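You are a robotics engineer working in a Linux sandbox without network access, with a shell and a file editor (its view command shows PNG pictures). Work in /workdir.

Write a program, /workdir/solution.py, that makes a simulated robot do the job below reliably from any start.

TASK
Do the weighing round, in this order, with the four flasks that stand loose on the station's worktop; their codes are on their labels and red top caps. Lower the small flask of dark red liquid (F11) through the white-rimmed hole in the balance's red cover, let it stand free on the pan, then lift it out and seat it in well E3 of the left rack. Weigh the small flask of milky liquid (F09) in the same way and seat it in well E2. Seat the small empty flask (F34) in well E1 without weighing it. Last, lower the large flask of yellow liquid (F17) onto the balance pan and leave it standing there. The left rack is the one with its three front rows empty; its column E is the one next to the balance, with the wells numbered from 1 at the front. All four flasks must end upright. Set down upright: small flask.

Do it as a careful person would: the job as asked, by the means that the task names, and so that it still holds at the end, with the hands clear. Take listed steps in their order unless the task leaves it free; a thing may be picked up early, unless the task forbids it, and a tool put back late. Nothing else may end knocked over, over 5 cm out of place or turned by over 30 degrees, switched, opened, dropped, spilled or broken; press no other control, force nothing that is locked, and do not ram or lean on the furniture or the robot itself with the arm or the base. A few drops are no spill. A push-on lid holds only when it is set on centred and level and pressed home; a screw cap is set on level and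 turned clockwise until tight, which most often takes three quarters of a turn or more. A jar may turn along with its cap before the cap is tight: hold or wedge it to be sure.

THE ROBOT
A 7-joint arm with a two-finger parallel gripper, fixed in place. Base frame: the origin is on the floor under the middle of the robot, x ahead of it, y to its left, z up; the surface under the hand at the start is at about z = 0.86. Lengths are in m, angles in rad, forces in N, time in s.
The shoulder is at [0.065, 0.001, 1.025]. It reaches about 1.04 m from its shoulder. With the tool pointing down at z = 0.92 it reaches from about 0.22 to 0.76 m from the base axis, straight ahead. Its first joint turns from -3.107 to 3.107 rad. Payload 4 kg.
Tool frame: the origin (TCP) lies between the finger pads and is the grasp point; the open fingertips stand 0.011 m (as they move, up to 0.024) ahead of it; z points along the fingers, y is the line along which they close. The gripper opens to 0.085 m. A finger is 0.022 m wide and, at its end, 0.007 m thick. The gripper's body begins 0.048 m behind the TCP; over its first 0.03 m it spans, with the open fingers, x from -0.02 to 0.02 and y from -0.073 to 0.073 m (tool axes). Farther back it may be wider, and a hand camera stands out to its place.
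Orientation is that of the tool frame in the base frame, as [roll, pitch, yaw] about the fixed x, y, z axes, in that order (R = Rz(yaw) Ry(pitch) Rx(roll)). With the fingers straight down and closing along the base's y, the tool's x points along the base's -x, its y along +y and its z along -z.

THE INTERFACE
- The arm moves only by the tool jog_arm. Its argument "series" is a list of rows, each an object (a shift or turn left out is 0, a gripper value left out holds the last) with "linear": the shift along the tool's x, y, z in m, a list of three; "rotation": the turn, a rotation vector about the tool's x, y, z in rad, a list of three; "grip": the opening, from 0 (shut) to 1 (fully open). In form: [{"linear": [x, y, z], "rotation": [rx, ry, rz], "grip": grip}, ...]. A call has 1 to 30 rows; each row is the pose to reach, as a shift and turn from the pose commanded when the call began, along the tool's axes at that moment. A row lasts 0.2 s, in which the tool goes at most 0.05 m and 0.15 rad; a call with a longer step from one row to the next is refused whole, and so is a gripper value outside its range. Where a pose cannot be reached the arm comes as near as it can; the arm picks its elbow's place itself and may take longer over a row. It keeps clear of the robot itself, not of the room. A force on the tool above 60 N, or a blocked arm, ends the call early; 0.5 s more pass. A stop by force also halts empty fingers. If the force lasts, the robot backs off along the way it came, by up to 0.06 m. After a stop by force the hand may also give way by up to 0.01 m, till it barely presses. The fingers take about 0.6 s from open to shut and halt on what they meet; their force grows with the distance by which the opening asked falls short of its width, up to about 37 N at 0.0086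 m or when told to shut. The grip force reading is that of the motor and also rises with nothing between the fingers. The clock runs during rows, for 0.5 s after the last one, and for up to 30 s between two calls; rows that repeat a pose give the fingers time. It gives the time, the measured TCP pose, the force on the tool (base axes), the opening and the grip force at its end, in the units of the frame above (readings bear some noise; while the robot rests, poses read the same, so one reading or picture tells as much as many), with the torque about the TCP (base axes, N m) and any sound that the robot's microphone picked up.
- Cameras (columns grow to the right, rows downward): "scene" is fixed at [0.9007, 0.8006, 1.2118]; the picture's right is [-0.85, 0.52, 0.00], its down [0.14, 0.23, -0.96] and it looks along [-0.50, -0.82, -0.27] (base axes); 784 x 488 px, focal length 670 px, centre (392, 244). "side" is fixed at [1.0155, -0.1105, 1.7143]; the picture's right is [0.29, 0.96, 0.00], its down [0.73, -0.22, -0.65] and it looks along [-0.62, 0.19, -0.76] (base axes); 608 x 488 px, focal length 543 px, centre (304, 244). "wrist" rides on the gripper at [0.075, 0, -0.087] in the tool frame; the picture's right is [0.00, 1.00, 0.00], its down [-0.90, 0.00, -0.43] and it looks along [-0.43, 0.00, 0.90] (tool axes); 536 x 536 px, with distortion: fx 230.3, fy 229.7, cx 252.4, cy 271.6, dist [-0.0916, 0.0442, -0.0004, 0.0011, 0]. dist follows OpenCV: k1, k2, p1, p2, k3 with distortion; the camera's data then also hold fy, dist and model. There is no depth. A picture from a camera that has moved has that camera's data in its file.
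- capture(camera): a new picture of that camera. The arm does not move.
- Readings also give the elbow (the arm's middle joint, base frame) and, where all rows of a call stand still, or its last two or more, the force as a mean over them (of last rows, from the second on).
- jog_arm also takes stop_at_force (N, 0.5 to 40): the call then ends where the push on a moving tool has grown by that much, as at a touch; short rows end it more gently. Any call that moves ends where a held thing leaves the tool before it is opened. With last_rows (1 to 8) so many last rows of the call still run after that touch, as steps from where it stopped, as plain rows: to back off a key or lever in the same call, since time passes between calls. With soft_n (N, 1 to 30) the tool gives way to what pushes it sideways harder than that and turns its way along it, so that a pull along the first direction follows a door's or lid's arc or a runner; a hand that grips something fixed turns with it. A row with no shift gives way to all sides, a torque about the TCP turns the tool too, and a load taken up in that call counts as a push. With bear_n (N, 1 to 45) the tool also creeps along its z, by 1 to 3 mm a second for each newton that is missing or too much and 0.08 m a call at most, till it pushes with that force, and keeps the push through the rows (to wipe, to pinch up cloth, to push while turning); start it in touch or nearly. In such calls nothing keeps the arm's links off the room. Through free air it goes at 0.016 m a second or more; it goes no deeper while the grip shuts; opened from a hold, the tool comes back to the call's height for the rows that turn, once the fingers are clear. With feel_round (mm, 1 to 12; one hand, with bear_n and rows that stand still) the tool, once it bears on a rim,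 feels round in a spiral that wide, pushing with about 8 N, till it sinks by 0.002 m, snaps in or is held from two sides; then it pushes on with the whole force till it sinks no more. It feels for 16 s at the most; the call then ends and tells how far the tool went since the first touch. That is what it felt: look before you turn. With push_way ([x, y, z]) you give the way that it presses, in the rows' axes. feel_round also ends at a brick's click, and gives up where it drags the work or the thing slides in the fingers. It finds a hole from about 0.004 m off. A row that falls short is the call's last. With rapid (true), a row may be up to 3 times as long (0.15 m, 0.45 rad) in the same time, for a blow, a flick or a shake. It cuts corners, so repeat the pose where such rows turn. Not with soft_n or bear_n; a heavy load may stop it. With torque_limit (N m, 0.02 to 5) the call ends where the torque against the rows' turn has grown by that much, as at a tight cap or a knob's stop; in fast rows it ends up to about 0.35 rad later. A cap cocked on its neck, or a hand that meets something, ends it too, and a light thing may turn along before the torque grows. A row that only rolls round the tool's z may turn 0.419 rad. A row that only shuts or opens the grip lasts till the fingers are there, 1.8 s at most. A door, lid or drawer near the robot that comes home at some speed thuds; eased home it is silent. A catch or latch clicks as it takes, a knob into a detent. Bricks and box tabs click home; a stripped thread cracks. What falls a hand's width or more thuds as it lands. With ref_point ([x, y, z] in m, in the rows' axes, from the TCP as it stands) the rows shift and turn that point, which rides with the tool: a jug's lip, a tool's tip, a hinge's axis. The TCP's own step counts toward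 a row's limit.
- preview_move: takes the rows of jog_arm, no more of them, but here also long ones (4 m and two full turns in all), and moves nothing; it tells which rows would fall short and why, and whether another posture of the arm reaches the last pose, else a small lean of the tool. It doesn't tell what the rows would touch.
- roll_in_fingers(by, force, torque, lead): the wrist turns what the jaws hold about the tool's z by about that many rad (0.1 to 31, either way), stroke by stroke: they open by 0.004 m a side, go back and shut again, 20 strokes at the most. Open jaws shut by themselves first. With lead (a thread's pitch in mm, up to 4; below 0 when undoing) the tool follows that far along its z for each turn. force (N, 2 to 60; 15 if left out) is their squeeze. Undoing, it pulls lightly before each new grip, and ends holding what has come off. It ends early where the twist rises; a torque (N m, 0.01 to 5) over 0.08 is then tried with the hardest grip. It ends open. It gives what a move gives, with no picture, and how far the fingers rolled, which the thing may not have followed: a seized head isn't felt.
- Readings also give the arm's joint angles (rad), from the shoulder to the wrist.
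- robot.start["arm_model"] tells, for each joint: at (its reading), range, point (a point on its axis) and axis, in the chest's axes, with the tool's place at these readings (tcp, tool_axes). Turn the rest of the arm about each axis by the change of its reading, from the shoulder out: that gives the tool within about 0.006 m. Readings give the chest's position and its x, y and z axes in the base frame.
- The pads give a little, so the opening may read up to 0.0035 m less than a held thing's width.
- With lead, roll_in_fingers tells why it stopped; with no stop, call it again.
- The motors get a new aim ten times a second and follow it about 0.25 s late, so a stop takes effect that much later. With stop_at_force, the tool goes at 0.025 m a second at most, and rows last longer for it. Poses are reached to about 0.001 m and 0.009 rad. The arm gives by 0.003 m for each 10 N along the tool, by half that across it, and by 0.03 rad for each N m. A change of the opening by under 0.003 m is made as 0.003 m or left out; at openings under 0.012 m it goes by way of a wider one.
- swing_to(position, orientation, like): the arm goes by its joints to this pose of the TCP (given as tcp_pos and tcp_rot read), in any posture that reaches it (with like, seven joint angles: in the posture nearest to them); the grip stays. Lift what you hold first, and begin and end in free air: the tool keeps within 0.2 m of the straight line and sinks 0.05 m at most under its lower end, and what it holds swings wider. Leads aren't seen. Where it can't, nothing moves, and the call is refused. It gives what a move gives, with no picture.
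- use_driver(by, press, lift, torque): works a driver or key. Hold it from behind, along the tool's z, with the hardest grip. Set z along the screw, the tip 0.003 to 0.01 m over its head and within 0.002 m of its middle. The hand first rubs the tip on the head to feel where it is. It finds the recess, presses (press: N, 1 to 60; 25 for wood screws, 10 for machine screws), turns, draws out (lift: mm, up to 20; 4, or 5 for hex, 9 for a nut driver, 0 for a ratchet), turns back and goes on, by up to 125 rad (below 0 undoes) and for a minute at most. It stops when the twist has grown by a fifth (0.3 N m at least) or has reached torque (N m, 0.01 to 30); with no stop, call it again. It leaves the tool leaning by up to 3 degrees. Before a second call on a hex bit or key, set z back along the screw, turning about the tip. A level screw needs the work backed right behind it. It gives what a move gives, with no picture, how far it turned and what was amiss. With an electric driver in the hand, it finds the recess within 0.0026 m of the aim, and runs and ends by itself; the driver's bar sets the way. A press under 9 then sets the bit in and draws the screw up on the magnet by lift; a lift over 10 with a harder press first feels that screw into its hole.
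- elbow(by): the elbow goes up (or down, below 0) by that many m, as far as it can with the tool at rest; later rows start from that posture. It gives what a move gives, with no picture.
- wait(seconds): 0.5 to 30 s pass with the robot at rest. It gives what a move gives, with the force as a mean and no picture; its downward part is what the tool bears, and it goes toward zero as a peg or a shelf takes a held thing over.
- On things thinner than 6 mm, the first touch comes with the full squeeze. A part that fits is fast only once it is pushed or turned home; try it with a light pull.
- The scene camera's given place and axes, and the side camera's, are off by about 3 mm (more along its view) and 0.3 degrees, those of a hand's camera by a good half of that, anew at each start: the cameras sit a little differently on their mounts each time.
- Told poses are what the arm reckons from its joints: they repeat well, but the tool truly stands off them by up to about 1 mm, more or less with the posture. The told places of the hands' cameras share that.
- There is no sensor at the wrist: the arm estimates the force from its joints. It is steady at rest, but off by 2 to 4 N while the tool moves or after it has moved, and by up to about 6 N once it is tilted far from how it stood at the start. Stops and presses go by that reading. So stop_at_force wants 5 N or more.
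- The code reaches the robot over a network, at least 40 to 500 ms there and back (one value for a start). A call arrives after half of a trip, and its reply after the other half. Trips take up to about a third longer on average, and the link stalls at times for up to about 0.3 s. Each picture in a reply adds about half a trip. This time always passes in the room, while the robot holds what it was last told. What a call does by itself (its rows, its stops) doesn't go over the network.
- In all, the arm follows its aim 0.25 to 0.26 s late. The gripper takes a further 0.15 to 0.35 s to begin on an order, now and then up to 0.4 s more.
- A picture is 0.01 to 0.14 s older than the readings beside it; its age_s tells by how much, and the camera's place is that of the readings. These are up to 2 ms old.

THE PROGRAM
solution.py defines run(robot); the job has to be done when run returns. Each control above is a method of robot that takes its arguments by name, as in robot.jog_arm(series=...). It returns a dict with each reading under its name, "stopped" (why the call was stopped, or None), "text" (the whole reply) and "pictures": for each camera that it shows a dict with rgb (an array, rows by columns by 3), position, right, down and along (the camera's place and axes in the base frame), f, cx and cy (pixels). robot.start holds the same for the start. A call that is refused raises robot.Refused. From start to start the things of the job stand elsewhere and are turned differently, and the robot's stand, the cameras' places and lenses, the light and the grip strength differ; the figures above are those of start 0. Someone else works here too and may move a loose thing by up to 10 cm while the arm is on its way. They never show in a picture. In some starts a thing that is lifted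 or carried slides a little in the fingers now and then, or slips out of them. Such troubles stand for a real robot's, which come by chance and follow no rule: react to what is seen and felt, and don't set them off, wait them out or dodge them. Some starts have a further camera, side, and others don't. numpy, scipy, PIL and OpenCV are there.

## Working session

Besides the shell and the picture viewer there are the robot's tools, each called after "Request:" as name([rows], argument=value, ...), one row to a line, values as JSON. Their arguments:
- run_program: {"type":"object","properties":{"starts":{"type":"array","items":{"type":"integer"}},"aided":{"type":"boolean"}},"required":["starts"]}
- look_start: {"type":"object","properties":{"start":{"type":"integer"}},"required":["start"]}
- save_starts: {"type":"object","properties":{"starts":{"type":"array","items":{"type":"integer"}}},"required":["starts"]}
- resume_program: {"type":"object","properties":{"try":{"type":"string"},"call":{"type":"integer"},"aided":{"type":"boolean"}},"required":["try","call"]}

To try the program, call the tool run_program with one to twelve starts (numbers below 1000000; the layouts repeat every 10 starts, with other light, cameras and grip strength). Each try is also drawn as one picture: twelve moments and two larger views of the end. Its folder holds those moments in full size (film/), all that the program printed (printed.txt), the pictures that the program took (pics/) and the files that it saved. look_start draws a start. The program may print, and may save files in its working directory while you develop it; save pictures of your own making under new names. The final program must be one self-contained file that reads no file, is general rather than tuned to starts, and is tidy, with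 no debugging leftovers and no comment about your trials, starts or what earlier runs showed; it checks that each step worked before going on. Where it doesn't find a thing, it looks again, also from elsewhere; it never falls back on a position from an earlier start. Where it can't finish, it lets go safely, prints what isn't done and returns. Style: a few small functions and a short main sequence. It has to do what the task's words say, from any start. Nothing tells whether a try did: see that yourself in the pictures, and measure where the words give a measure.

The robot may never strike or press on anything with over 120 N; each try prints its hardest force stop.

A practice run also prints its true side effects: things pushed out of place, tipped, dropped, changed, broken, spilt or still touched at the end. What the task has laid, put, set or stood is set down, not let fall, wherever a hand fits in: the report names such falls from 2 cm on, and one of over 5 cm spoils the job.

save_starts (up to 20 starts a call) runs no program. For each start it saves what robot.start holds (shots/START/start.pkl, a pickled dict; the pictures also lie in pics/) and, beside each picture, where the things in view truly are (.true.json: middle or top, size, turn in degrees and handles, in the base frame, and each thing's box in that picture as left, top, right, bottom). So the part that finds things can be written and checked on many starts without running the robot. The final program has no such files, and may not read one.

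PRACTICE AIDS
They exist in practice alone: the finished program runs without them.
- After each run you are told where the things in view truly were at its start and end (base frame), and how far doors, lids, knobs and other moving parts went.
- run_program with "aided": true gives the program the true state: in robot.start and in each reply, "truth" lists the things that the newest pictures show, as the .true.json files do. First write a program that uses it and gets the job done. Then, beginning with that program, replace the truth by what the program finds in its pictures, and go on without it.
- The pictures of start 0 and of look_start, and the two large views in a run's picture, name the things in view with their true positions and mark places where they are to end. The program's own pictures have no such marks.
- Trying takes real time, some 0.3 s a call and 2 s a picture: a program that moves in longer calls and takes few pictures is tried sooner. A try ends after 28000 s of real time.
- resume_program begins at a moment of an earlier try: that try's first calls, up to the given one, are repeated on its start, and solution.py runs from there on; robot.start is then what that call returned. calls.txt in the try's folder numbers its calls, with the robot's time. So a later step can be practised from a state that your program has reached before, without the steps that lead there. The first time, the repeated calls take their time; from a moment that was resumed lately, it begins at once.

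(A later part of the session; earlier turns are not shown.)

```bash
cd /workdir; cat > summ.py <<'E'
import pickle,json,sys
for i in range(20):
    s=pickle.load(open(f'shots/{i}/start.pkl','rb'))
    t=[]
    for c in s['pictures']:
        for th in json.load(open(f'shots/{i}/pics/000_{c}.true.json'))['things']:
            th.pop('box',None)
            if th not in t:t.append(th)
    print('==',i,s['tcp_pos'],s['tcp_rot'],s['joint angles'],s['chest position'],s['chest axes'][0])
    for c,p in s['pictures'].items(): print('   ',c,p['position'],p['along'],p['f'],p['cx'],p['cy'],p['rgb'].shape,p.get('dist'))
    if i<12:
      for th in t:
        if th['name'] in('airlock','vent cap'):continue
        print('      ',th['name'],th.get('centre',th.get('top')),th.get('yaw'),th.get('foot_top_z'), '' if 'size' in th else th)
E
python3 summ.py
```

```text
== 0 [0.376, 0.008, 1.1605] [-3.14, 0.0, -3.142] [1.848, -0.417, 1.258, 1.513, 0.403, 1.749, 2.601] [0.0, 0.0, 1.025] [1.0, -0.0002, 0.0]
    scene [0.9007 0.8006 1.2118] [-0.5015 -0.8227 -0.2678] 670.4 392.0 244.0 (488, 784, 3) None
    wrist [0.3006 0.0091 1.247 ] [ 4.289e-01 -8.000e-04 -9.034e-01] 230.3 252.4 271.6 (536, 536, 3) [-0.0916  0.0442 -0.0004  0.0011  0.    ]
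    side [ 1.0155 -0.1105  1.7143] [-0.6212  0.1889 -0.7605] 543.1 304.0 244.0 (488, 608, 3) None
       small fermentation flask [0.42, 0.046, 0.939] -177.0 [0.86, 1.019] 
       balance pan [0.75, -0.01, 0.961] -90.0 None 
       left rack well E3 [0.77, 0.282, 0.893] -90.0 None 
       small fermentation flask [0.383, -0.17, 0.939] 137.0 [0.86, 1.019] 
       left rack well E2 [0.681, 0.282, 0.893] -90.0 None 
       small fermentation flask [0.439, 0.289, 0.939] 161.0 [0.86, 1.019] 
       left rack well E1 [0.592, 0.282, 0.893] -90.0 None 
       large fermentation flask [0.31, 0.194, 0.939] 97.0 [0.86, 1.019] 
== 1 [0.3272, -0.186, 1.2043] [-3.14, 0.0, 3.142] [0.0, 0.033, 0.649, 1.325, -0.021, 1.791, -2.498] [-0.0001, 0.0003, 1.0248] [1.0, -0.0002, 0.0]
    scene [ 1.0548 -0.1959  1.5917] [-0.7205  0.2761 -0.6362] 598.5 392.0 244.0 (488, 784, 3) None
    wrist [ 0.2531 -0.1857  1.2908] [ 0.4304 -0.0013 -0.9027] 230.3 252.4 271.6 (536, 536, 3) [-0.0916  0.0442 -0.0004  0.0011  0.    ]
    side [0.3694 0.7589 1.5917] [-0.0215 -0.7678 -0.6403] 500.0 304.0 244.0 (488, 608, 3) None
       small fermentation flask [0.421, 0.037, 0.939] -23.0 [0.86, 1.019] 
       balance pan [0.7, -0.01, 0.961] -90.0 None 
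       small fermentation flask [0.365, -0.199, 0.939] 140.0 [0.86, 1.019] 
       small fermentation flask [0.26, 0.331, 0.939] -134.0 [0.86, 1.019] 
       left rack well E1 [0.542, 0.282, 0.893] -90.0 None 
       large fermentation flask [0.269, 0.2, 0.939] -136.0 [0.86, 1.019] 
       balance test key [0.533, -0.091, 0.928] None None {'name': 'balance test key', 'centre': [0.533, -0.091, 0.928], 'handles': [[0.532, -0.091, 0.93]], 'moves': 'slides', 'axis': [0.35, 0.0, -0.94], 'now': -0.0, 'shut_open': [0.0, 0.002]}
       balance log key [0.53, -0.12, 0.916] None None {'name': 'balance log key', 'centre': [0.53, -0.12, 0.916], 'handles': [[0.529, -0.12, 0.918]], 'moves': 'slides', 'axis': [0.18, 0.0, -0.98], 'now': -0.0, 'shut_open': [0.0, 0.002]}
== 2 [0.3763, 0.0131, 1.2054] [3.142, 0.002, 3.14] [2.002, -0.49, 1.194, 1.353, 0.49, 1.937, 2.478] [0.0, 0.0001, 1.0247] [1.0, -0.0002, 0.0]
    scene [-0.1902  0.5503  1.2893] [ 0.8003 -0.5157 -0.3059] 670.4 392.0 244.0 (488, 784, 3) None
    wrist [0.3002 0.0134 1.2919] [ 0.4325  0.     -0.9016] 230.3 252.4 271.6 (536, 536, 3) [-0.0916  0.0442 -0.0004  0.0011  0.    ]
    side [0.6174 0.6363 1.7034] [-0.1627 -0.6039 -0.7803] 568.9 304.0 244.0 (488, 608, 3) None
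       small fermentation flask [0.391, 0.042, 0.939] 141.0 [0.86, 1.019] 
       left rack well E3 [0.82, 0.282, 0.893] -90.0 None 
       small fermentation flask [0.478, -0.192, 0.939] -73.0 [0.86, 1.019] 
       left rack well E2 [0.731, 0.282, 0.893] -90.0 None 
       small fermentation flask [0.432, 0.297, 0.939] -160.0 [0.86, 1.019] 
       left rack well E1 [0.642, 0.282, 0.893] -90.0 None 
       large fermentation flask [0.461, 0.169, 0.939] -141.0 [0.86, 1.019] 
       balance power key [0.633, 0.069, 0.928] None None {'name': 'balance power key', 'centre': [0.633, 0.069, 0.928], 'handles': [[0.632, 0.069, 0.93]], 'moves': 'slides', 'axis': [0.35, 0.0, -0.94], 'now': -0.0, 'shut_open': [0.0, 0.002]}
== 3 [0.375, 0.0361, 1.2102] [3.14, 0.002, 3.142] [2.046, -0.449, 1.236, 1.333, 0.45, 1.927, 2.466] [-0.0001, -0.0001, 1.0246] [1.0, -0.0002, 0.0]
    scene [1.0718 0.6274 1.3338] [-0.6697 -0.6165 -0.4139] 649.3 392.0 244.0 (488, 784, 3) None
    wrist [0.2993 0.0366 1.2966] [ 0.4317  0.0018 -0.902 ] 230.3 252.4 271.6 (536, 536, 3) [-0.0916  0.0442 -0.0004  0.0011  0.    ]
    side [0.3542 0.7246 1.6466] [ 0.0881 -0.7167 -0.6918] 551.0 304.0 244.0 (488, 608, 3) None
       small fermentation flask [0.307, 0.054, 0.939] -36.0 [0.86, 1.019] 
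       small fermentation flask [0.466, -0.126, 0.939] 111.0 [0.86, 1.019] 
       small fermentation flask [0.401, 0.293, 0.939] 157.0 [0.86, 1.019] 
       left rack well E1 [0.592, 0.282, 0.893] -90.0 None 
       large fermentation flask [0.435, 0.177, 0.939] -62.0 [0.86, 1.019] 
       balance power key [0.583, 0.069, 0.928] None None {'name': 'balance power key', 'centre': [0.583, 0.069, 0.928], 'handles': [[0.582, 0.069, 0.93]], 'moves': 'slides', 'axis': [0.35, 0.0, -0.94], 'now': -0.0, 'shut_open': [0.0, 0.002]}
       balance tare key [0.58, 0.1, 0.916] None None {'name': 'balance tare key', 'centre': [0.58, 0.1, 0.916], 'handles': [[0.579, 0.1, 0.918]], 'moves': 'slides', 'axis': [0.18, 0.0, -0.98], 'now': -0.0, 'shut_open': [0.0, 0.002]}
       balance test key [0.583, -0.091, 0.928] None None {'name': 'balance test key', 'centre': [0.583, -0.091, 0.928], 'handles': [[0.582, -0.091, 0.93]], 'moves': 'slides', 'axis': [0.35, 0.0, -0.94], 'now': -0.0, 'shut_open': [0.0, 0.002]}
== 4 [0.3598, -0.2864, 1.1833] [3.142, 0.0, -3.14] [-0.716, 0.253, 0.075, 1.124, -0.019, 1.766, -2.356] [0.0, -0.0001, 1.0248] [1.0, 0.0002, 0.0]
    scene [ 0.6046 -1.0297  1.3708] [-0.3013  0.875  -0.379 ] 670.4 392.0 244.0 (488, 784, 3) None
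    wrist [ 0.284  -0.2858  1.2701] [ 4.301e-01  5.000e-04 -9.028e-01] 230.3 252.4 271.6 (536, 536, 3) [-0.0916  0.0442 -0.0004  0.0011  0.    ]
    side [0.3722 0.8062 1.704 ] [-0.0696 -0.8323 -0.5499] 670.4 304.0 244.0 (488, 608, 3) None
       small fermentation flask [0.203, -0.174, 0.939] -176.0 [0.86, 1.019] 
       small fermentation flask [0.092, -0.393, 0.939] 5.0 [0.86, 1.019] 
       small fermentation flask [0.493, -0.05, 0.939] -20.0 [0.86, 1.019] 
       large fermentation flask [0.411, -0.125, 0.939] 33.0 [0.86, 1.019] 
       balance power key [0.426, -0.328, 0.928] None None {'name': 'balance power key', 'centre': [0.426, -0.328, 0.928], 'handles': [[0.425, -0.327, 0.93]], 'moves': 'slides', 'axis': [0.25, -0.25, -0.94], 'now': -0.0, 'shut_open': [0.0, 0.002]}
       balance tare key [0.445, -0.304, 0.916] None None {'name': 'balance tare key', 'centre': [0.445, -0.304, 0.916], 'handles': [[0.445, -0.304, 0.918]], 'moves': 'slides', 'axis': [0.13, -0.13, -0.98], 'now': -0.0, 'shut_open': [0.0, 0.002]}
       balance test key [0.312, -0.441, 0.928] None None {'name': 'balance test key', 'centre': [0.312, -0.441, 0.928], 'handles': [[0.312, -0.44, 0.93]], 'moves': 'slides', 'axis': [0.25, -0.25, -0.94], 'now': -0.0, 'shut_open': [0.0, 0.002]}
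       balance log key [0.29, -0.459, 0.916] None None {'name': 'balance log key', 'centre': [0.29, -0.459, 0.916], 'handles': [[0.29, -0.459, 0.918]], 'moves': 'slides', 'axis': [0.13, -0.13, -0.98], 'now': -0.0, 'shut_open': [0.0, 0.002]}
== 5 [0.3447, 0.151, 1.1613] [-3.141, 0.0, 3.142] [0.29, 0.026, -0.201, 1.464, 0.005, 1.651, 2.653] [-0.0001, 0.0001, 1.0246] [1.0, -0.0002, 0.0]
    scene [ 1.1936 -0.0466  1.6442] [-0.7244  0.1197 -0.6789] 606.6 392.0 244.0 (488, 784, 3) None
    wrist [0.2706 0.1505 1.2477] [ 0.4314  0.0014 -0.9022] 230.3 252.4 271.6 (536, 536, 3) [-0.0916  0.0442 -0.0004  0.0011  0.    ]
    side [0.5746 0.7065 1.6678] [-0.1069 -0.6907 -0.7152] 581.5 304.0 244.0 (488, 608, 3) None
       small fermentation flask [0.489, -0.088, 0.939] -84.0 [0.86, 1.019] 
       balance pan [0.8, -0.01, 0.961] -90.0 None 
       left rack well E3 [0.82, 0.282, 0.893] -90.0 None 
       small fermentation flask [0.383, -0.206, 0.939] 179.0 [0.86, 1.019] 
       left rack well E2 [0.731, 0.282, 0.893] -90.0 None 
       small fermentation flask [0.449, 0.285, 0.939] 83.0 [0.86, 1.019] 
       left rack well E1 [0.642, 0.282, 0.893] -90.0 None 
       large fermentation flask [0.379, 0.116, 0.939] -39.0 [0.86, 1.019] 
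       balance tare key [0.63, 0.1, 0.916] None None {'name': 'balance tare key', 'centre': [0.63, 0.1, 0.916], 'handles': [[0.629, 0.1, 0.918]], 'moves': 'slides', 'axis': [0.18, 0.0, -0.98], 'now': -0.0, 'shut_open': [0.0, 0.002]}
== 6 [0.3318, 0.1775, 1.2134] [-3.141, 0.002, 3.14] [0.565, 0.047, -0.009, 1.272, 0.0, 1.82, 2.566] [0.0, -0.0002, 1.0247] [1.0, -0.0002, 0.0]
    scene [0.6426 0.6946 1.6713] [-0.2484 -0.6302 -0.7357] 600.6 392.0 244.0 (488, 784, 3) None
    wrist [0.2568 0.1766 1.3001] [ 0.4313 -0.0013 -0.9022] 230.3 252.4 271.6 (536, 536, 3) [-0.0916  0.0442 -0.0004  0.0011  0.    ]
    side [ 0.9917 -0.139   1.6713] [-0.6381  0.2431 -0.7306] 574.3 304.0 244.0 (488, 608, 3) None
       small fermentation flask [0.276, -0.069, 0.939] -39.0 [0.86, 1.019] 
       balance pan [0.7, -0.01, 0.961] -90.0 None 
       left rack well E3 [0.72, 0.282, 0.893] -90.0 None 
       small fermentation flask [0.373, -0.135, 0.939] -2.0 [0.86, 1.019] 
       left rack well E2 [0.631, 0.282, 0.893] -90.0 None 
       small fermentation flask [0.432, 0.353, 0.939] 124.0 [0.86, 1.019] 
       left rack well E1 [0.542, 0.282, 0.893] -90.0 None 
       large fermentation flask [0.296, 0.177, 0.939] 37.0 [0.86, 1.019] 
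== 7 [0.3515, 0.1342, 1.2488] [3.14, 0.0, -3.142] [0.316, 0.07, -0.126, 1.131, 0.009, 1.941, 2.704] [0.0001, 0.0001, 1.0249] [1.0, -0.0002, 0.0]
    scene [-0.1037  0.7318  1.2611] [ 0.6335 -0.7236 -0.2741] 670.4 392.0 244.0 (488, 784, 3) None
    wrist [0.2772 0.1347 1.3354] [ 0.4301  0.0011 -0.9028] 230.3 252.4 271.6 (536, 536, 3) [-0.0916  0.0442 -0.0004  0.0011  0.    ]
    side [0.47   0.7575 1.6466] [-0.0529 -0.7133 -0.6988] 547.2 304.0 244.0 (488, 608, 3) None
       small fermentation flask [0.463, 0.098, 0.939] 157.0 [0.86, 1.019] 
       left rack well E3 [0.77, 0.332, 0.893] -90.0 None 
       small fermentation flask [0.463, -0.203, 0.939] 20.0 [0.86, 1.019] 
       left rack well E2 [0.681, 0.332, 0.893] -90.0 None 
       small fermentation flask [0.361, 0.389, 0.939] -131.0 [0.86, 1.019] 
       left rack well E1 [0.592, 0.332, 0.893] -90.0 None 
       large fermentation flask [0.362, 0.233, 0.939] -81.0 [0.86, 1.019] 
       balance power key [0.583, 0.119, 0.928] None None {'name': 'balance power key', 'centre': [0.583, 0.119, 0.928], 'handles': [[0.582, 0.119, 0.93]], 'moves': 'slides', 'axis': [0.35, 0.0, -0.94], 'now': -0.0, 'shut_open': [0.0, 0.002]}
== 8 [0.3652, -0.0912, 1.1609] [-3.142, 0.0, -3.142] [-0.161, 0.009, 0.134, 1.484, -0.002, 1.649, -2.847] [-0.0001, 0.0001, 1.0248] [1.0, -0.0002, 0.0]
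    scene [0.1019 0.7886 1.2561] [ 0.4131 -0.8675 -0.2771] 670.4 392.0 244.0 (488, 784, 3) None
    wrist [ 0.2906 -0.0918  1.2475] [ 4.298e-01  1.000e-04 -9.030e-01] 230.3 252.4 271.6 (536, 536, 3) [-0.0916  0.0442 -0.0004  0.0011  0.    ]
    side [ 1.1829 -0.4123  1.9849] [-0.5838  0.3264 -0.7433] 670.4 304.0 244.0 (488, 608, 3) None
       small fermentation flask [0.313, -0.145, 0.939] -151.0 [0.86, 1.019] 
       balance pan [0.75, -0.06, 0.961] -90.0 None 
       left rack well E3 [0.77, 0.232, 0.893] -90.0 None 
       small fermentation flask [0.485, -0.277, 0.939] 146.0 [0.86, 1.019] 
       small fermentation flask [0.376, 0.223, 0.939] 162.0 [0.86, 1.019] 
       large fermentation flask [0.364, 0.107, 0.939] -116.0 [0.86, 1.019] 
       balance test key [0.583, -0.141, 0.928] None None {'name': 'balance test key', 'centre': [0.583, -0.141, 0.928], 'handles': [[0.582, -0.141, 0.93]], 'moves': 'slides', 'axis': [0.35, 0.0, -0.94], 'now': -0.0, 'shut_open': [0.0, 0.002]}
       balance log key [0.58, -0.17, 0.916] None None {'name': 'balance log key', 'centre': [0.58, -0.17, 0.916], 'handles': [[0.579, -0.17, 0.918]], 'moves': 'slides', 'axis': [0.18, 0.0, -0.98], 'now': -0.0, 'shut_open': [0.0, 0.002]}
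== 9 [0.3754, -0.0293, 1.2113] [3.142, 0.0, -3.141] [1.819, -0.421, 1.26, 1.328, 0.426, 1.916, 2.709] [-0.0001, 0.0001, 1.0248] [1.0, 0.0, 0.0]
    scene [1.0922 0.6556 1.3187] [-0.7233 -0.5674 -0.3935] 640.2 392.0 244.0 (488, 784, 3) None
    wrist [ 0.3013 -0.0292  1.2978] [ 0.4307  0.     -0.9025] 230.3 252.4 271.6 (536, 536, 3) [-0.0916  0.0442 -0.0004  0.0011  0.    ]
    side [0.002  0.9489 1.8571] [ 0.3397 -0.6443 -0.6852] 670.4 304.0 244.0 (488, 608, 3) None
       small fermentation flask [0.463, -0.001, 0.939] -4.0 [0.86, 1.019] 
       small fermentation flask [0.432, -0.155, 0.939] 159.0 [0.86, 1.019] 
       small fermentation flask [0.38, 0.4, 0.939] 142.0 [0.86, 1.019] 
       large fermentation flask [0.314, 0.216, 0.939] 96.0 [0.86, 1.019] 
       balance test key [0.583, -0.041, 0.928] None None {'name': 'balance test key', 'centre': [0.583, -0.041, 0.928], 'handles': [[0.582, -0.041, 0.93]], 'moves': 'slides', 'axis': [0.35, 0.0, -0.94], 'now': -0.0, 'shut_open': [0.0, 0.002]}
       balance log key [0.58, -0.07, 0.916] None None {'name': 'balance log key', 'centre': [0.58, -0.07, 0.916], 'handles': [[0.579, -0.07, 0.918]], 'moves': 'slides', 'axis': [0.18, 0.0, -0.98], 'now': -0.0, 'shut_open': [0.0, 0.002]}
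       balance power key [0.583, 0.119, 0.928] None None {'name': 'balance power key', 'centre': [0.583, 0.119, 0.928], 'handles': [[0.582, 0.119, 0.93]], 'moves': 'slides', 'axis': [0.35, 0.0, -0.94], 'now': -0.0, 'shut_open': [0.0, 0.002]}
       balance tare key [0.58, 0.15, 0.916] None None {'name': 'balance tare key', 'centre': [0.58, 0.15, 0.916], 'handles': [[0.579, 0.15, 0.918]], 'moves': 'slides', 'axis': [0.18, 0.0, -0.98], 'now': -0.0, 'shut_open': [0.0, 0.002]}
== 10 [0.373, -0.053, 1.1609] [-3.142, 0.002, -3.14] [-2.236, -0.578, -1.148, 1.459, -0.553, 1.89, -2.175] [0.0001, 0.0001, 1.0249] [1.0, -0.0002, 0.0]
    scene [0.2056 0.8948 1.2519] [ 0.2518 -0.9266 -0.2794] 640.5 392.0 244.0 (488, 784, 3) None
    wrist [ 0.2979 -0.052   1.247 ] [ 4.319e-01 -4.000e-04 -9.020e-01] 230.3 252.4 271.6 (536, 536, 3) [-0.0916  0.0442 -0.0004  0.0011  0.    ]
    side [0.6575 0.6991 1.6274] [-0.2497 -0.6636 -0.7052] 552.3 304.0 244.0 (488, 608, 3) None
       small fermentation flask [0.42, 0.046, 0.939] -177.0 [0.86, 1.019] 
       left rack well E3 [0.77, 0.282, 0.893] -90.0 None 
       small fermentation flask [0.383, -0.17, 0.939] 137.0 [0.86, 1.019] 
       left rack well E2 [0.681, 0.282, 0.893] -90.0 None 
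       small fermentation flask [0.439, 0.289, 0.939] 161.0 [0.86, 1.019] 
       left rack well E1 [0.592, 0.282, 0.893] -90.0 None 
       large fermentation flask [0.31, 0.194, 0.939] 97.0 [0.86, 1.019] 
       balance test key [0.583, -0.091, 0.928] None None {'name': 'balance test key', 'centre': [0.583, -0.091, 0.928], 'handles': [[0.582, -0.091, 0.93]], 'moves': 'slides', 'axis': [0.35, 0.0, -0.94], 'now': -0.0, 'shut_open': [0.0, 0.002]}
       balance log key [0.58, -0.12, 0.916] None None {'name': 'balance log key', 'centre': [0.58, -0.12, 0.916], 'handles': [[0.579, -0.12, 0.918]], 'moves': 'slides', 'axis': [0.18, 0.0, -0.98], 'now': -0.0, 'shut_open': [0.0, 0.002]}
       balance power key [0.583, 0.069, 0.928] None None {'name': 'balance power key', 'centre': [0.583, 0.069, 0.928], 'handles': [[0.582, 0.069, 0.93]], 'moves': 'slides', 'axis': [0.35, 0.0, -0.94], 'now': -0.0, 'shut_open': [0.0, 0.002]}
== 11 [0.3082, 0.2164, 1.216] [-3.141, 0.0, -3.141] [0.714, 0.059, 0.002, 1.251, 0.0, 1.829, 2.429] [-0.0, -0.0, 1.0249] [1.0, 0.0, 0.0]
    scene [0.0628 0.8614 1.2409] [ 0.3631 -0.894  -0.2624] 660.9 392.0 244.0 (488, 784, 3) None
    wrist [0.2328 0.2172 1.3022] [ 0.4301  0.0016 -0.9028] 230.3 252.4 271.6 (536, 536, 3) [-0.0916  0.0442 -0.0004  0.0011  0.    ]
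    side [ 1.0948 -0.1379  1.5734] [-0.7531  0.2159 -0.6215] 598.2 304.0 244.0 (488, 608, 3) None
       small fermentation flask [0.421, 0.037, 0.939] -23.0 [0.86, 1.019] 
       balance pan [0.7, -0.01, 0.961] -90.0 None 
       small fermentation flask [0.365, -0.198, 0.939] 140.0 [0.86, 1.019] 
       small fermentation flask [0.26, 0.331, 0.939] -134.0 [0.86, 1.019] 
       large fermentation flask [0.269, 0.2, 0.939] -136.0 [0.86, 1.019] 
       balance tare key [0.53, 0.1, 0.916] None None {'name': 'balance tare key', 'centre': [0.53, 0.1, 0.916], 'handles': [[0.529, 0.1, 0.918]], 'moves': 'slides', 'axis': [0.18, 0.0, -0.98], 'now': -0.0, 'shut_open': [0.0, 0.002]}
       balance power key [0.533, 0.069, 0.928] None None {'name': 'balance power key', 'centre': [0.533, 0.069, 0.928], 'handles': [[0.532, 0.069, 0.93]], 'moves': 'slides', 'axis': [0.35, 0.0, -0.94], 'now': -0.0, 'shut_open': [0.0, 0.002]}
== 12 [0.3722, -0.0559, 1.1608] [-3.142, 0.002, 3.141] [-2.227, -0.552, -1.173, 1.459, -0.531, 1.871, -2.199] [-0.0, -0.0001, 1.0248] [1.0, -0.0002, 0.0]
    scene [-0.1748  0.5857  1.2489] [ 0.7926 -0.5527 -0.2576] 670.4 392.0 244.0 (488, 784, 3) None
    wrist [ 0.2965 -0.0551  1.2467] [ 0.4322 -0.0015 -0.9017] 230.3 252.4 271.6 (536, 536, 3) [-0.0916  0.0442 -0.0004  0.0011  0.    ]
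    side [1.1502 0.3942 1.5407] [-0.6861 -0.3226 -0.6521] 508.2 304.0 244.0 (488, 608, 3) None
== 13 [0.3729, 0.0484, 1.1606] [-3.142, 0.0, -3.141] [1.913, -0.344, 1.307, 1.511, 0.335, 1.716, 2.569] [0.0001, -0.0001, 1.0248] [1.0, -0.0002, 0.0]
    scene [-0.815   1.0697  1.3695] [ 0.7965 -0.5697 -0.2025] 670.4 392.0 244.0 (488, 784, 3) None
    wrist [0.2992 0.0479 1.2472] [ 4.288e-01  4.000e-04 -9.034e-01] 230.3 252.4 271.6 (536, 536, 3) [-0.0916  0.0442 -0.0004  0.0011  0.    ]
    side [0.7024 0.7554 1.5458] [-0.2771 -0.7207 -0.6354] 602.2 304.0 244.0 (488, 608, 3) None
== 14 [0.3665, 0.0869, 1.1933] [-3.14, 0.0, -3.139] [2.105, -0.353, 1.319, 1.391, 0.354, 1.827, 2.435] [0.0002, 0.0001, 1.0247] [1.0, 0.0002, 0.0]
    scene [0.3064 0.6224 1.2494] [-0.0306 -0.967  -0.253 ] 670.4 392.0 244.0 (488, 784, 3) None
    wrist [0.2922 0.0873 1.28  ] [ 4.300e-01 -9.000e-04 -9.029e-01] 230.3 252.4 271.6 (536, 536, 3) [-0.0916  0.0442 -0.0004  0.0011  0.    ]
    side [ 0.5942 -1.0137  1.9874] [-0.2342  0.6015 -0.7638] 670.4 304.0 244.0 (488, 608, 3) None
== 15 [0.3743, -0.036, 1.161] [-3.142, 0.0, -3.142] [-2.115, -0.485, -1.232, 1.459, -0.473, 1.824, -2.347] [0.0002, -0.0, 1.0248] [1.0, -0.0002, 0.0]
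    scene [1.2136 0.4914 1.3983] [-0.7523 -0.4504 -0.4809] 640.0 392.0 244.0 (488, 784, 3) None
    wrist [ 0.2984 -0.0354  1.2474] [ 4.303e-01 -4.000e-04 -9.026e-01] 230.3 252.4 271.6 (536, 536, 3) [-0.0916  0.0442 -0.0004  0.0011  0.    ]
    side [ 1.2483 -0.229   1.5113] [-0.7935  0.3161 -0.5201] 596.3 304.0 244.0 (488, 608, 3) None
== 16 [0.3305, -0.18, 1.2031] [-3.14, 0.0, -3.141] [0.021, 0.03, 0.646, 1.33, -0.017, 1.787, -2.52] [0.0001, 0.0001, 1.0249] [1.0, -0.0002, 0.0]
    scene [0.0647 0.7926 1.5003] [ 0.3577 -0.7761 -0.5194] 670.4 392.0 244.0 (488, 784, 3) None
    wrist [ 0.2564 -0.1802  1.2896] [ 4.311e-01 -9.000e-04 -9.023e-01] 230.3 252.4 271.6 (536, 536, 3) [-0.0916  0.0442 -0.0004  0.0011  0.    ]
    side [ 1.1251 -0.1469  1.5003] [-0.7961  0.2772 -0.5379] 643.8 304.0 244.0 (488, 608, 3) None
== 17 [0.338, 0.1656, 1.1611] [3.14, 0.003, 3.14] [0.333, 0.028, -0.208, 1.464, 0.005, 1.646, 2.601] [0.0002, -0.0001, 1.0247] [1.0, -0.0002, 0.0]
    scene [1.1532 0.6116 1.2587] [-0.7897 -0.517  -0.3302] 670.4 392.0 244.0 (488, 784, 3) None
    wrist [0.262  0.1666 1.2471] [ 4.357e-01  4.000e-04 -9.001e-01] 230.3 252.4 271.6 (536, 536, 3) [-0.0916  0.0442 -0.0004  0.0011  0.    ]
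    side [1.1256 0.097  1.6485] [-0.6957 -0.0219 -0.718 ] 559.3 304.0 244.0 (488, 608, 3) None
== 18 [0.3251, -0.1894, 1.1952] [3.141, 0.0, -3.14] [-0.244, 0.033, 0.401, 1.351, -0.012, 1.761, -2.496] [0.0001, 0.0, 1.0247] [1.0, -0.0002, 0.0]
    scene [-0.2876  0.9734  1.2726] [ 0.6081 -0.7689 -0.1974] 670.4 392.0 244.0 (488, 784, 3) None
    wrist [ 0.2498 -0.1904  1.2817] [ 0.429   0.0012 -0.9033] 230.3 252.4 271.6 (536, 536, 3) [-0.0916  0.0442 -0.0004  0.0011  0.    ]
    side [ 1.125  -0.024   1.6412] [-0.7039  0.0027 -0.7103] 560.6 304.0 244.0 (488, 608, 3) None
== 19 [0.238, 0.2912, 1.204] [-3.142, 0.0, 3.141] [1.08, 0.08, 0.07, 1.267, -0.005, 1.794, 2.129] [0.0, -0.0001, 1.025] [1.0, -0.0002, 0.0]
    scene [0.4534 0.8093 1.5988] [-0.0277 -0.7573 -0.6524] 633.0 392.0 244.0 (488, 784, 3) None
    wrist [0.1628 0.2898 1.2906] [ 4.313e-01  3.000e-04 -9.023e-01] 230.3 252.4 271.6 (536, 536, 3) [-0.0916  0.0442 -0.0004  0.0011  0.    ]
    side [1.2009 0.8357 1.7061] [-0.5976 -0.5418 -0.591 ] 670.4 304.0 244.0 (488, 608, 3) None
```

```bash
cd /workdir; mkdir -p my; python3 -c "
from PIL import Image
for c,(w,h) in dict(scene=(784,488),wrist=(536,536),side=(608,488)).items():
    s=0.62 if c=='scene' else 0.72
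    W,H=int(w*s),int(h*s)
    m=Image.new('RGB',(W*4,H*3))
    for i in range(12):
        m.paste(Image.open(f'shots/{i}/pics/000_{c}.png').resize((W,H),Image.LANCZOS),(i%4*W,i//4*H))
    m.save(f'my/m_{c}.png')
"
```

```text
(no output)
```

View /workdir/my/m_scene.png

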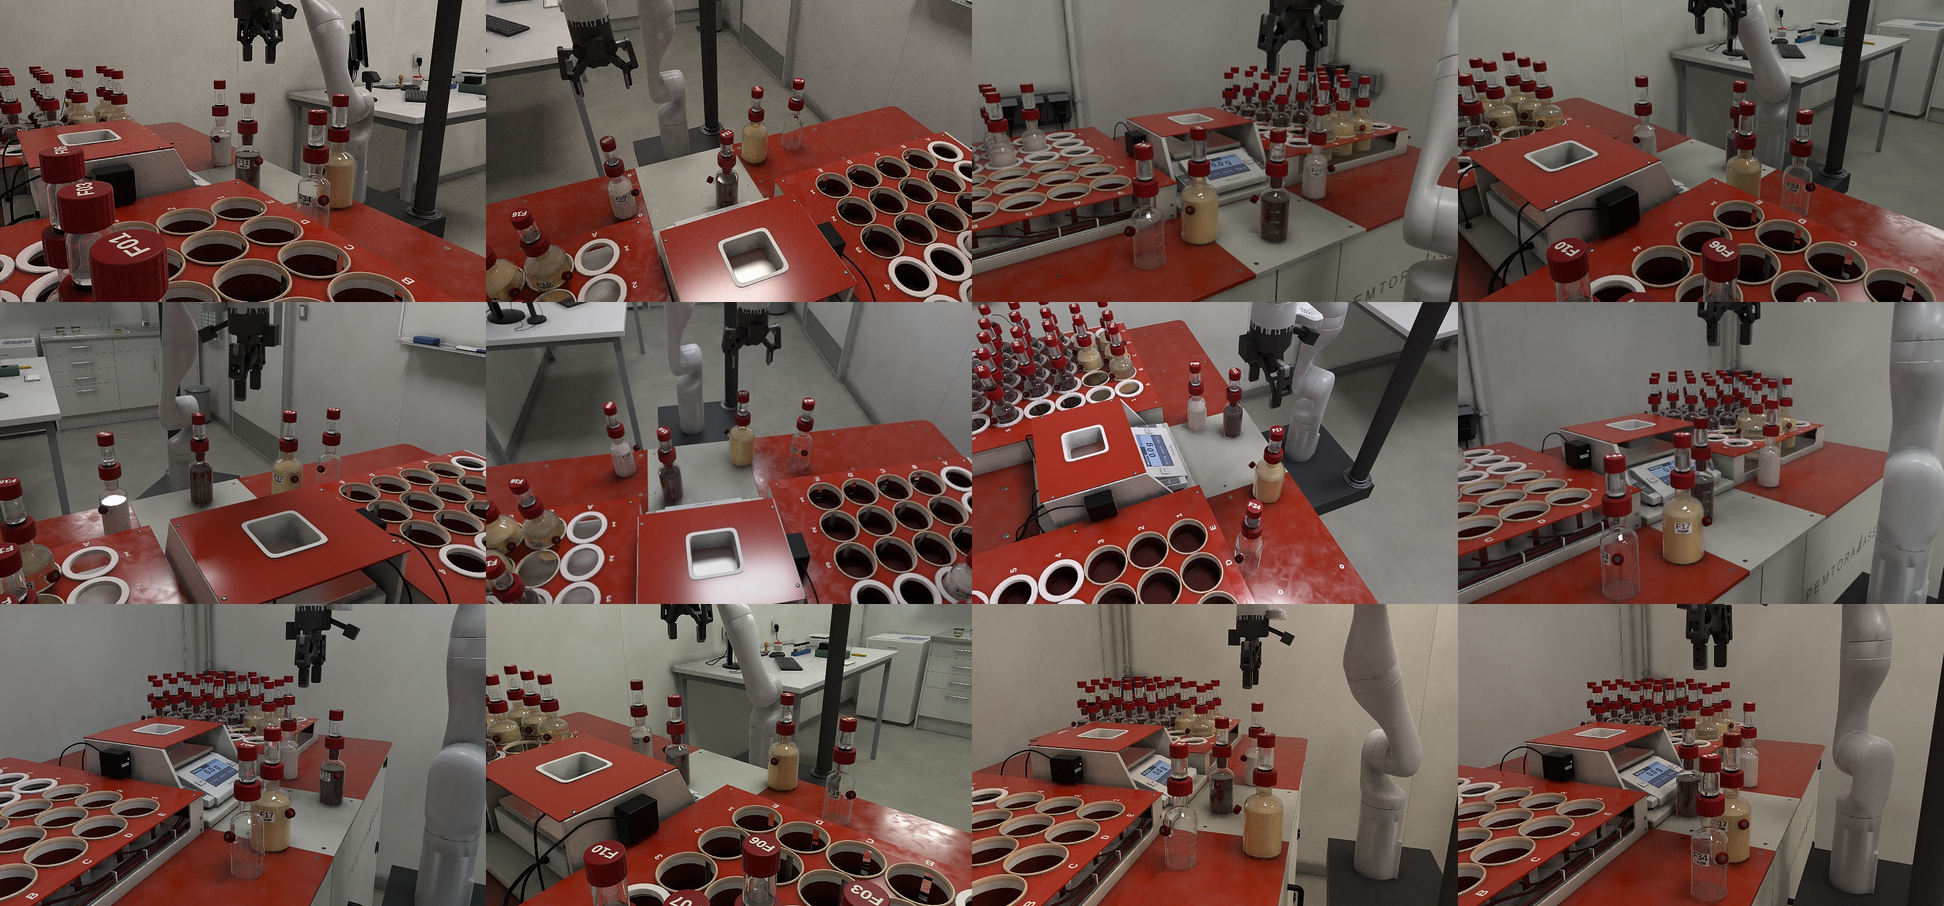

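View /workdir/my/m_wrist.png

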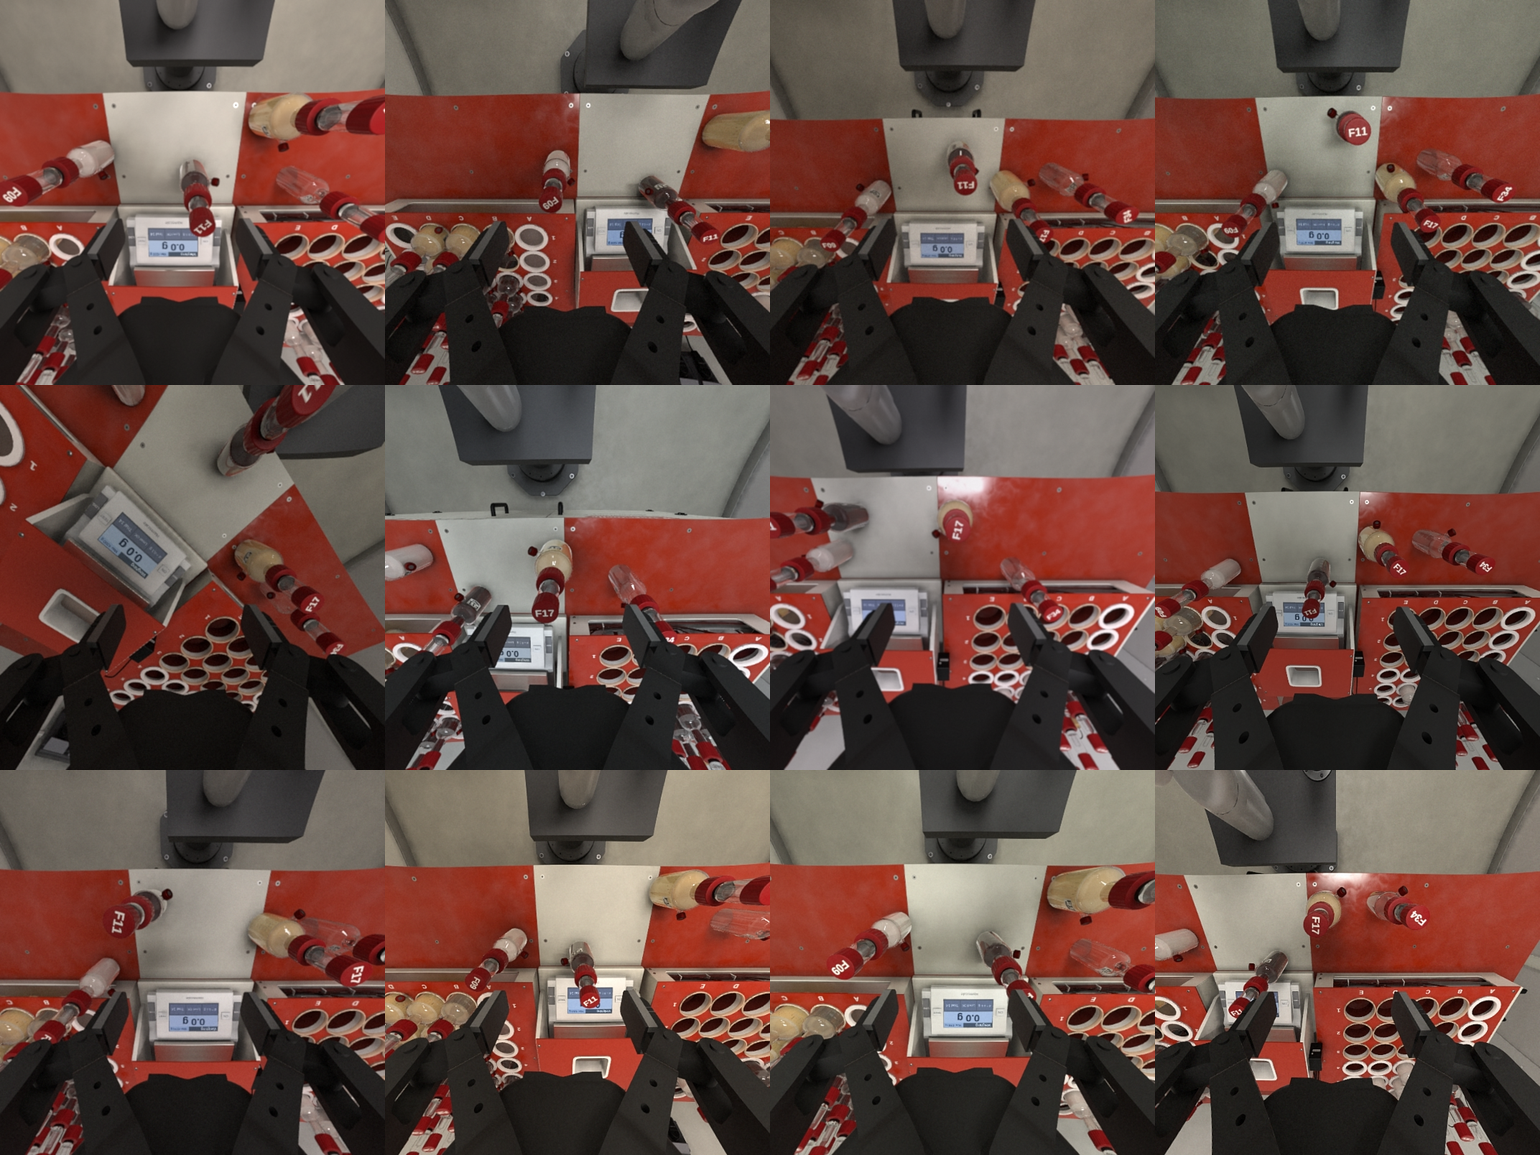

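View /workdir/my/m_side.png

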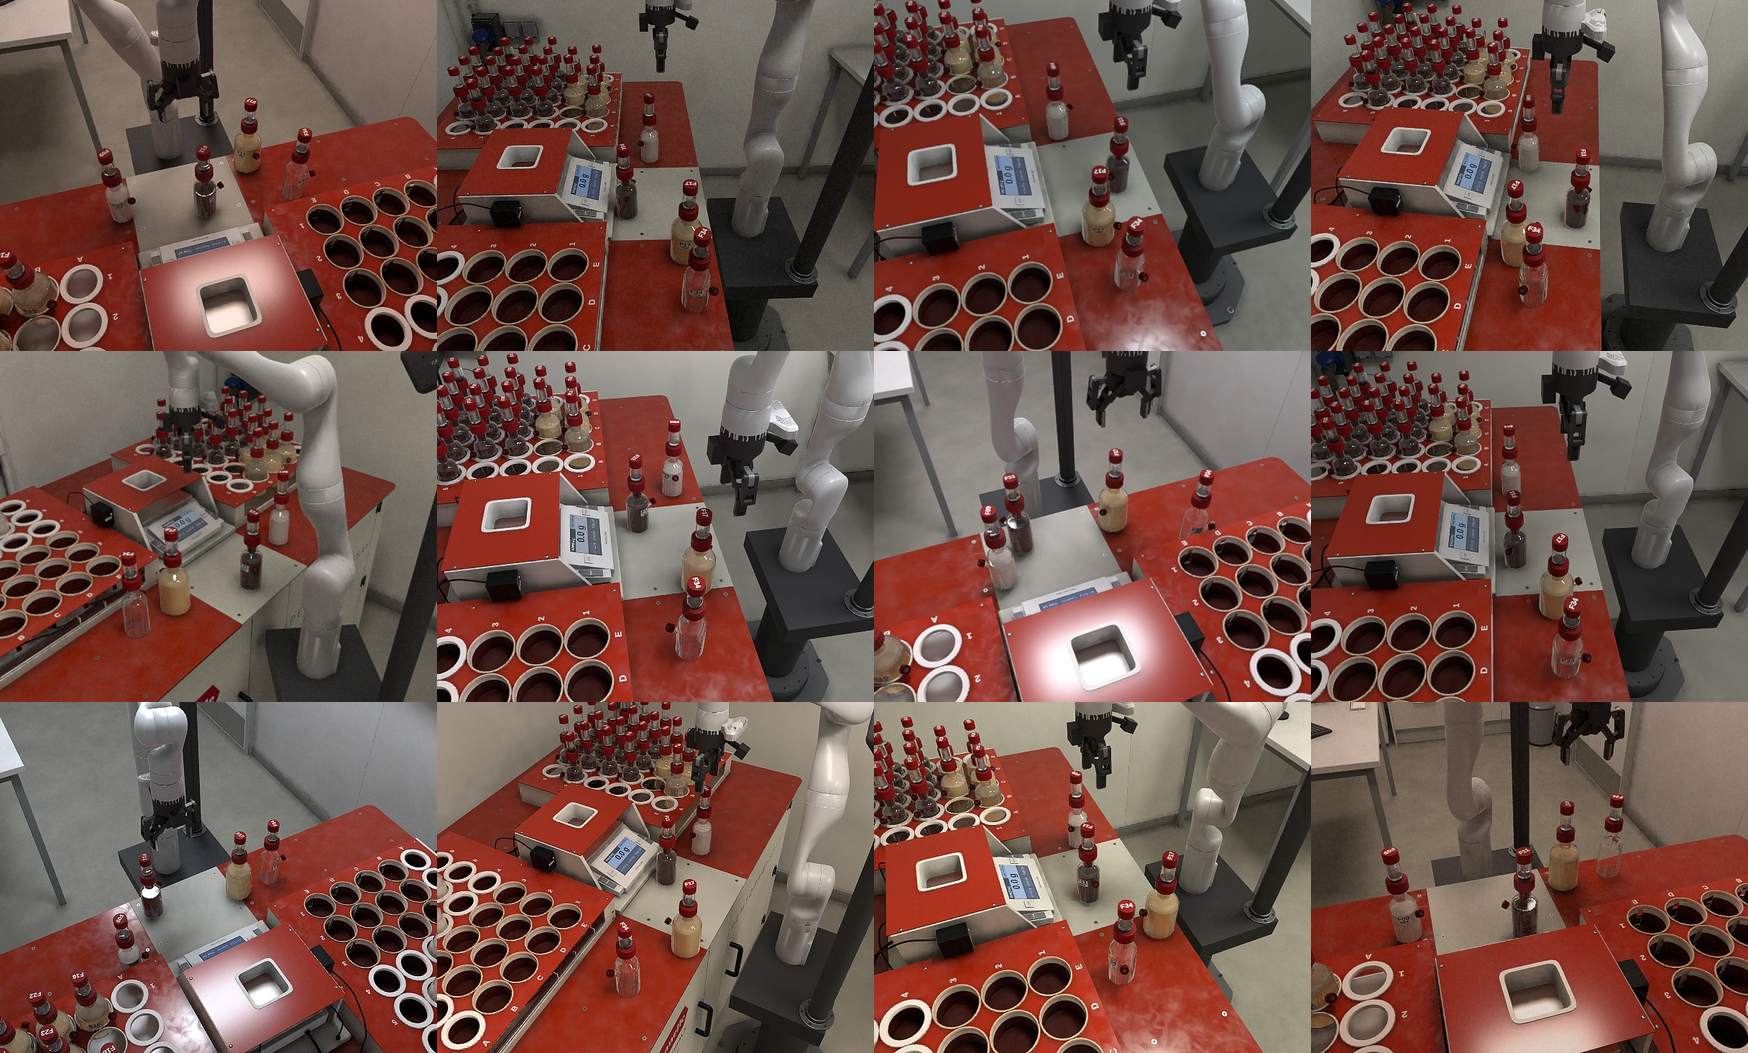

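```bash
cd /workdir; python3 -c "
from PIL import Image
a=Image.open('shots/7/pics/000_scene.png').crop((130,150,530,488)).resize((1400,1183),Image.LANCZOS); a.save('my/a.png')
a=Image.open('shots/10/pics/000_scene.png').crop((130,150,530,488)).resize((1400,1183),Image.LANCZOS); a.save('my/b.png')
"
```

```text
(no output)
```

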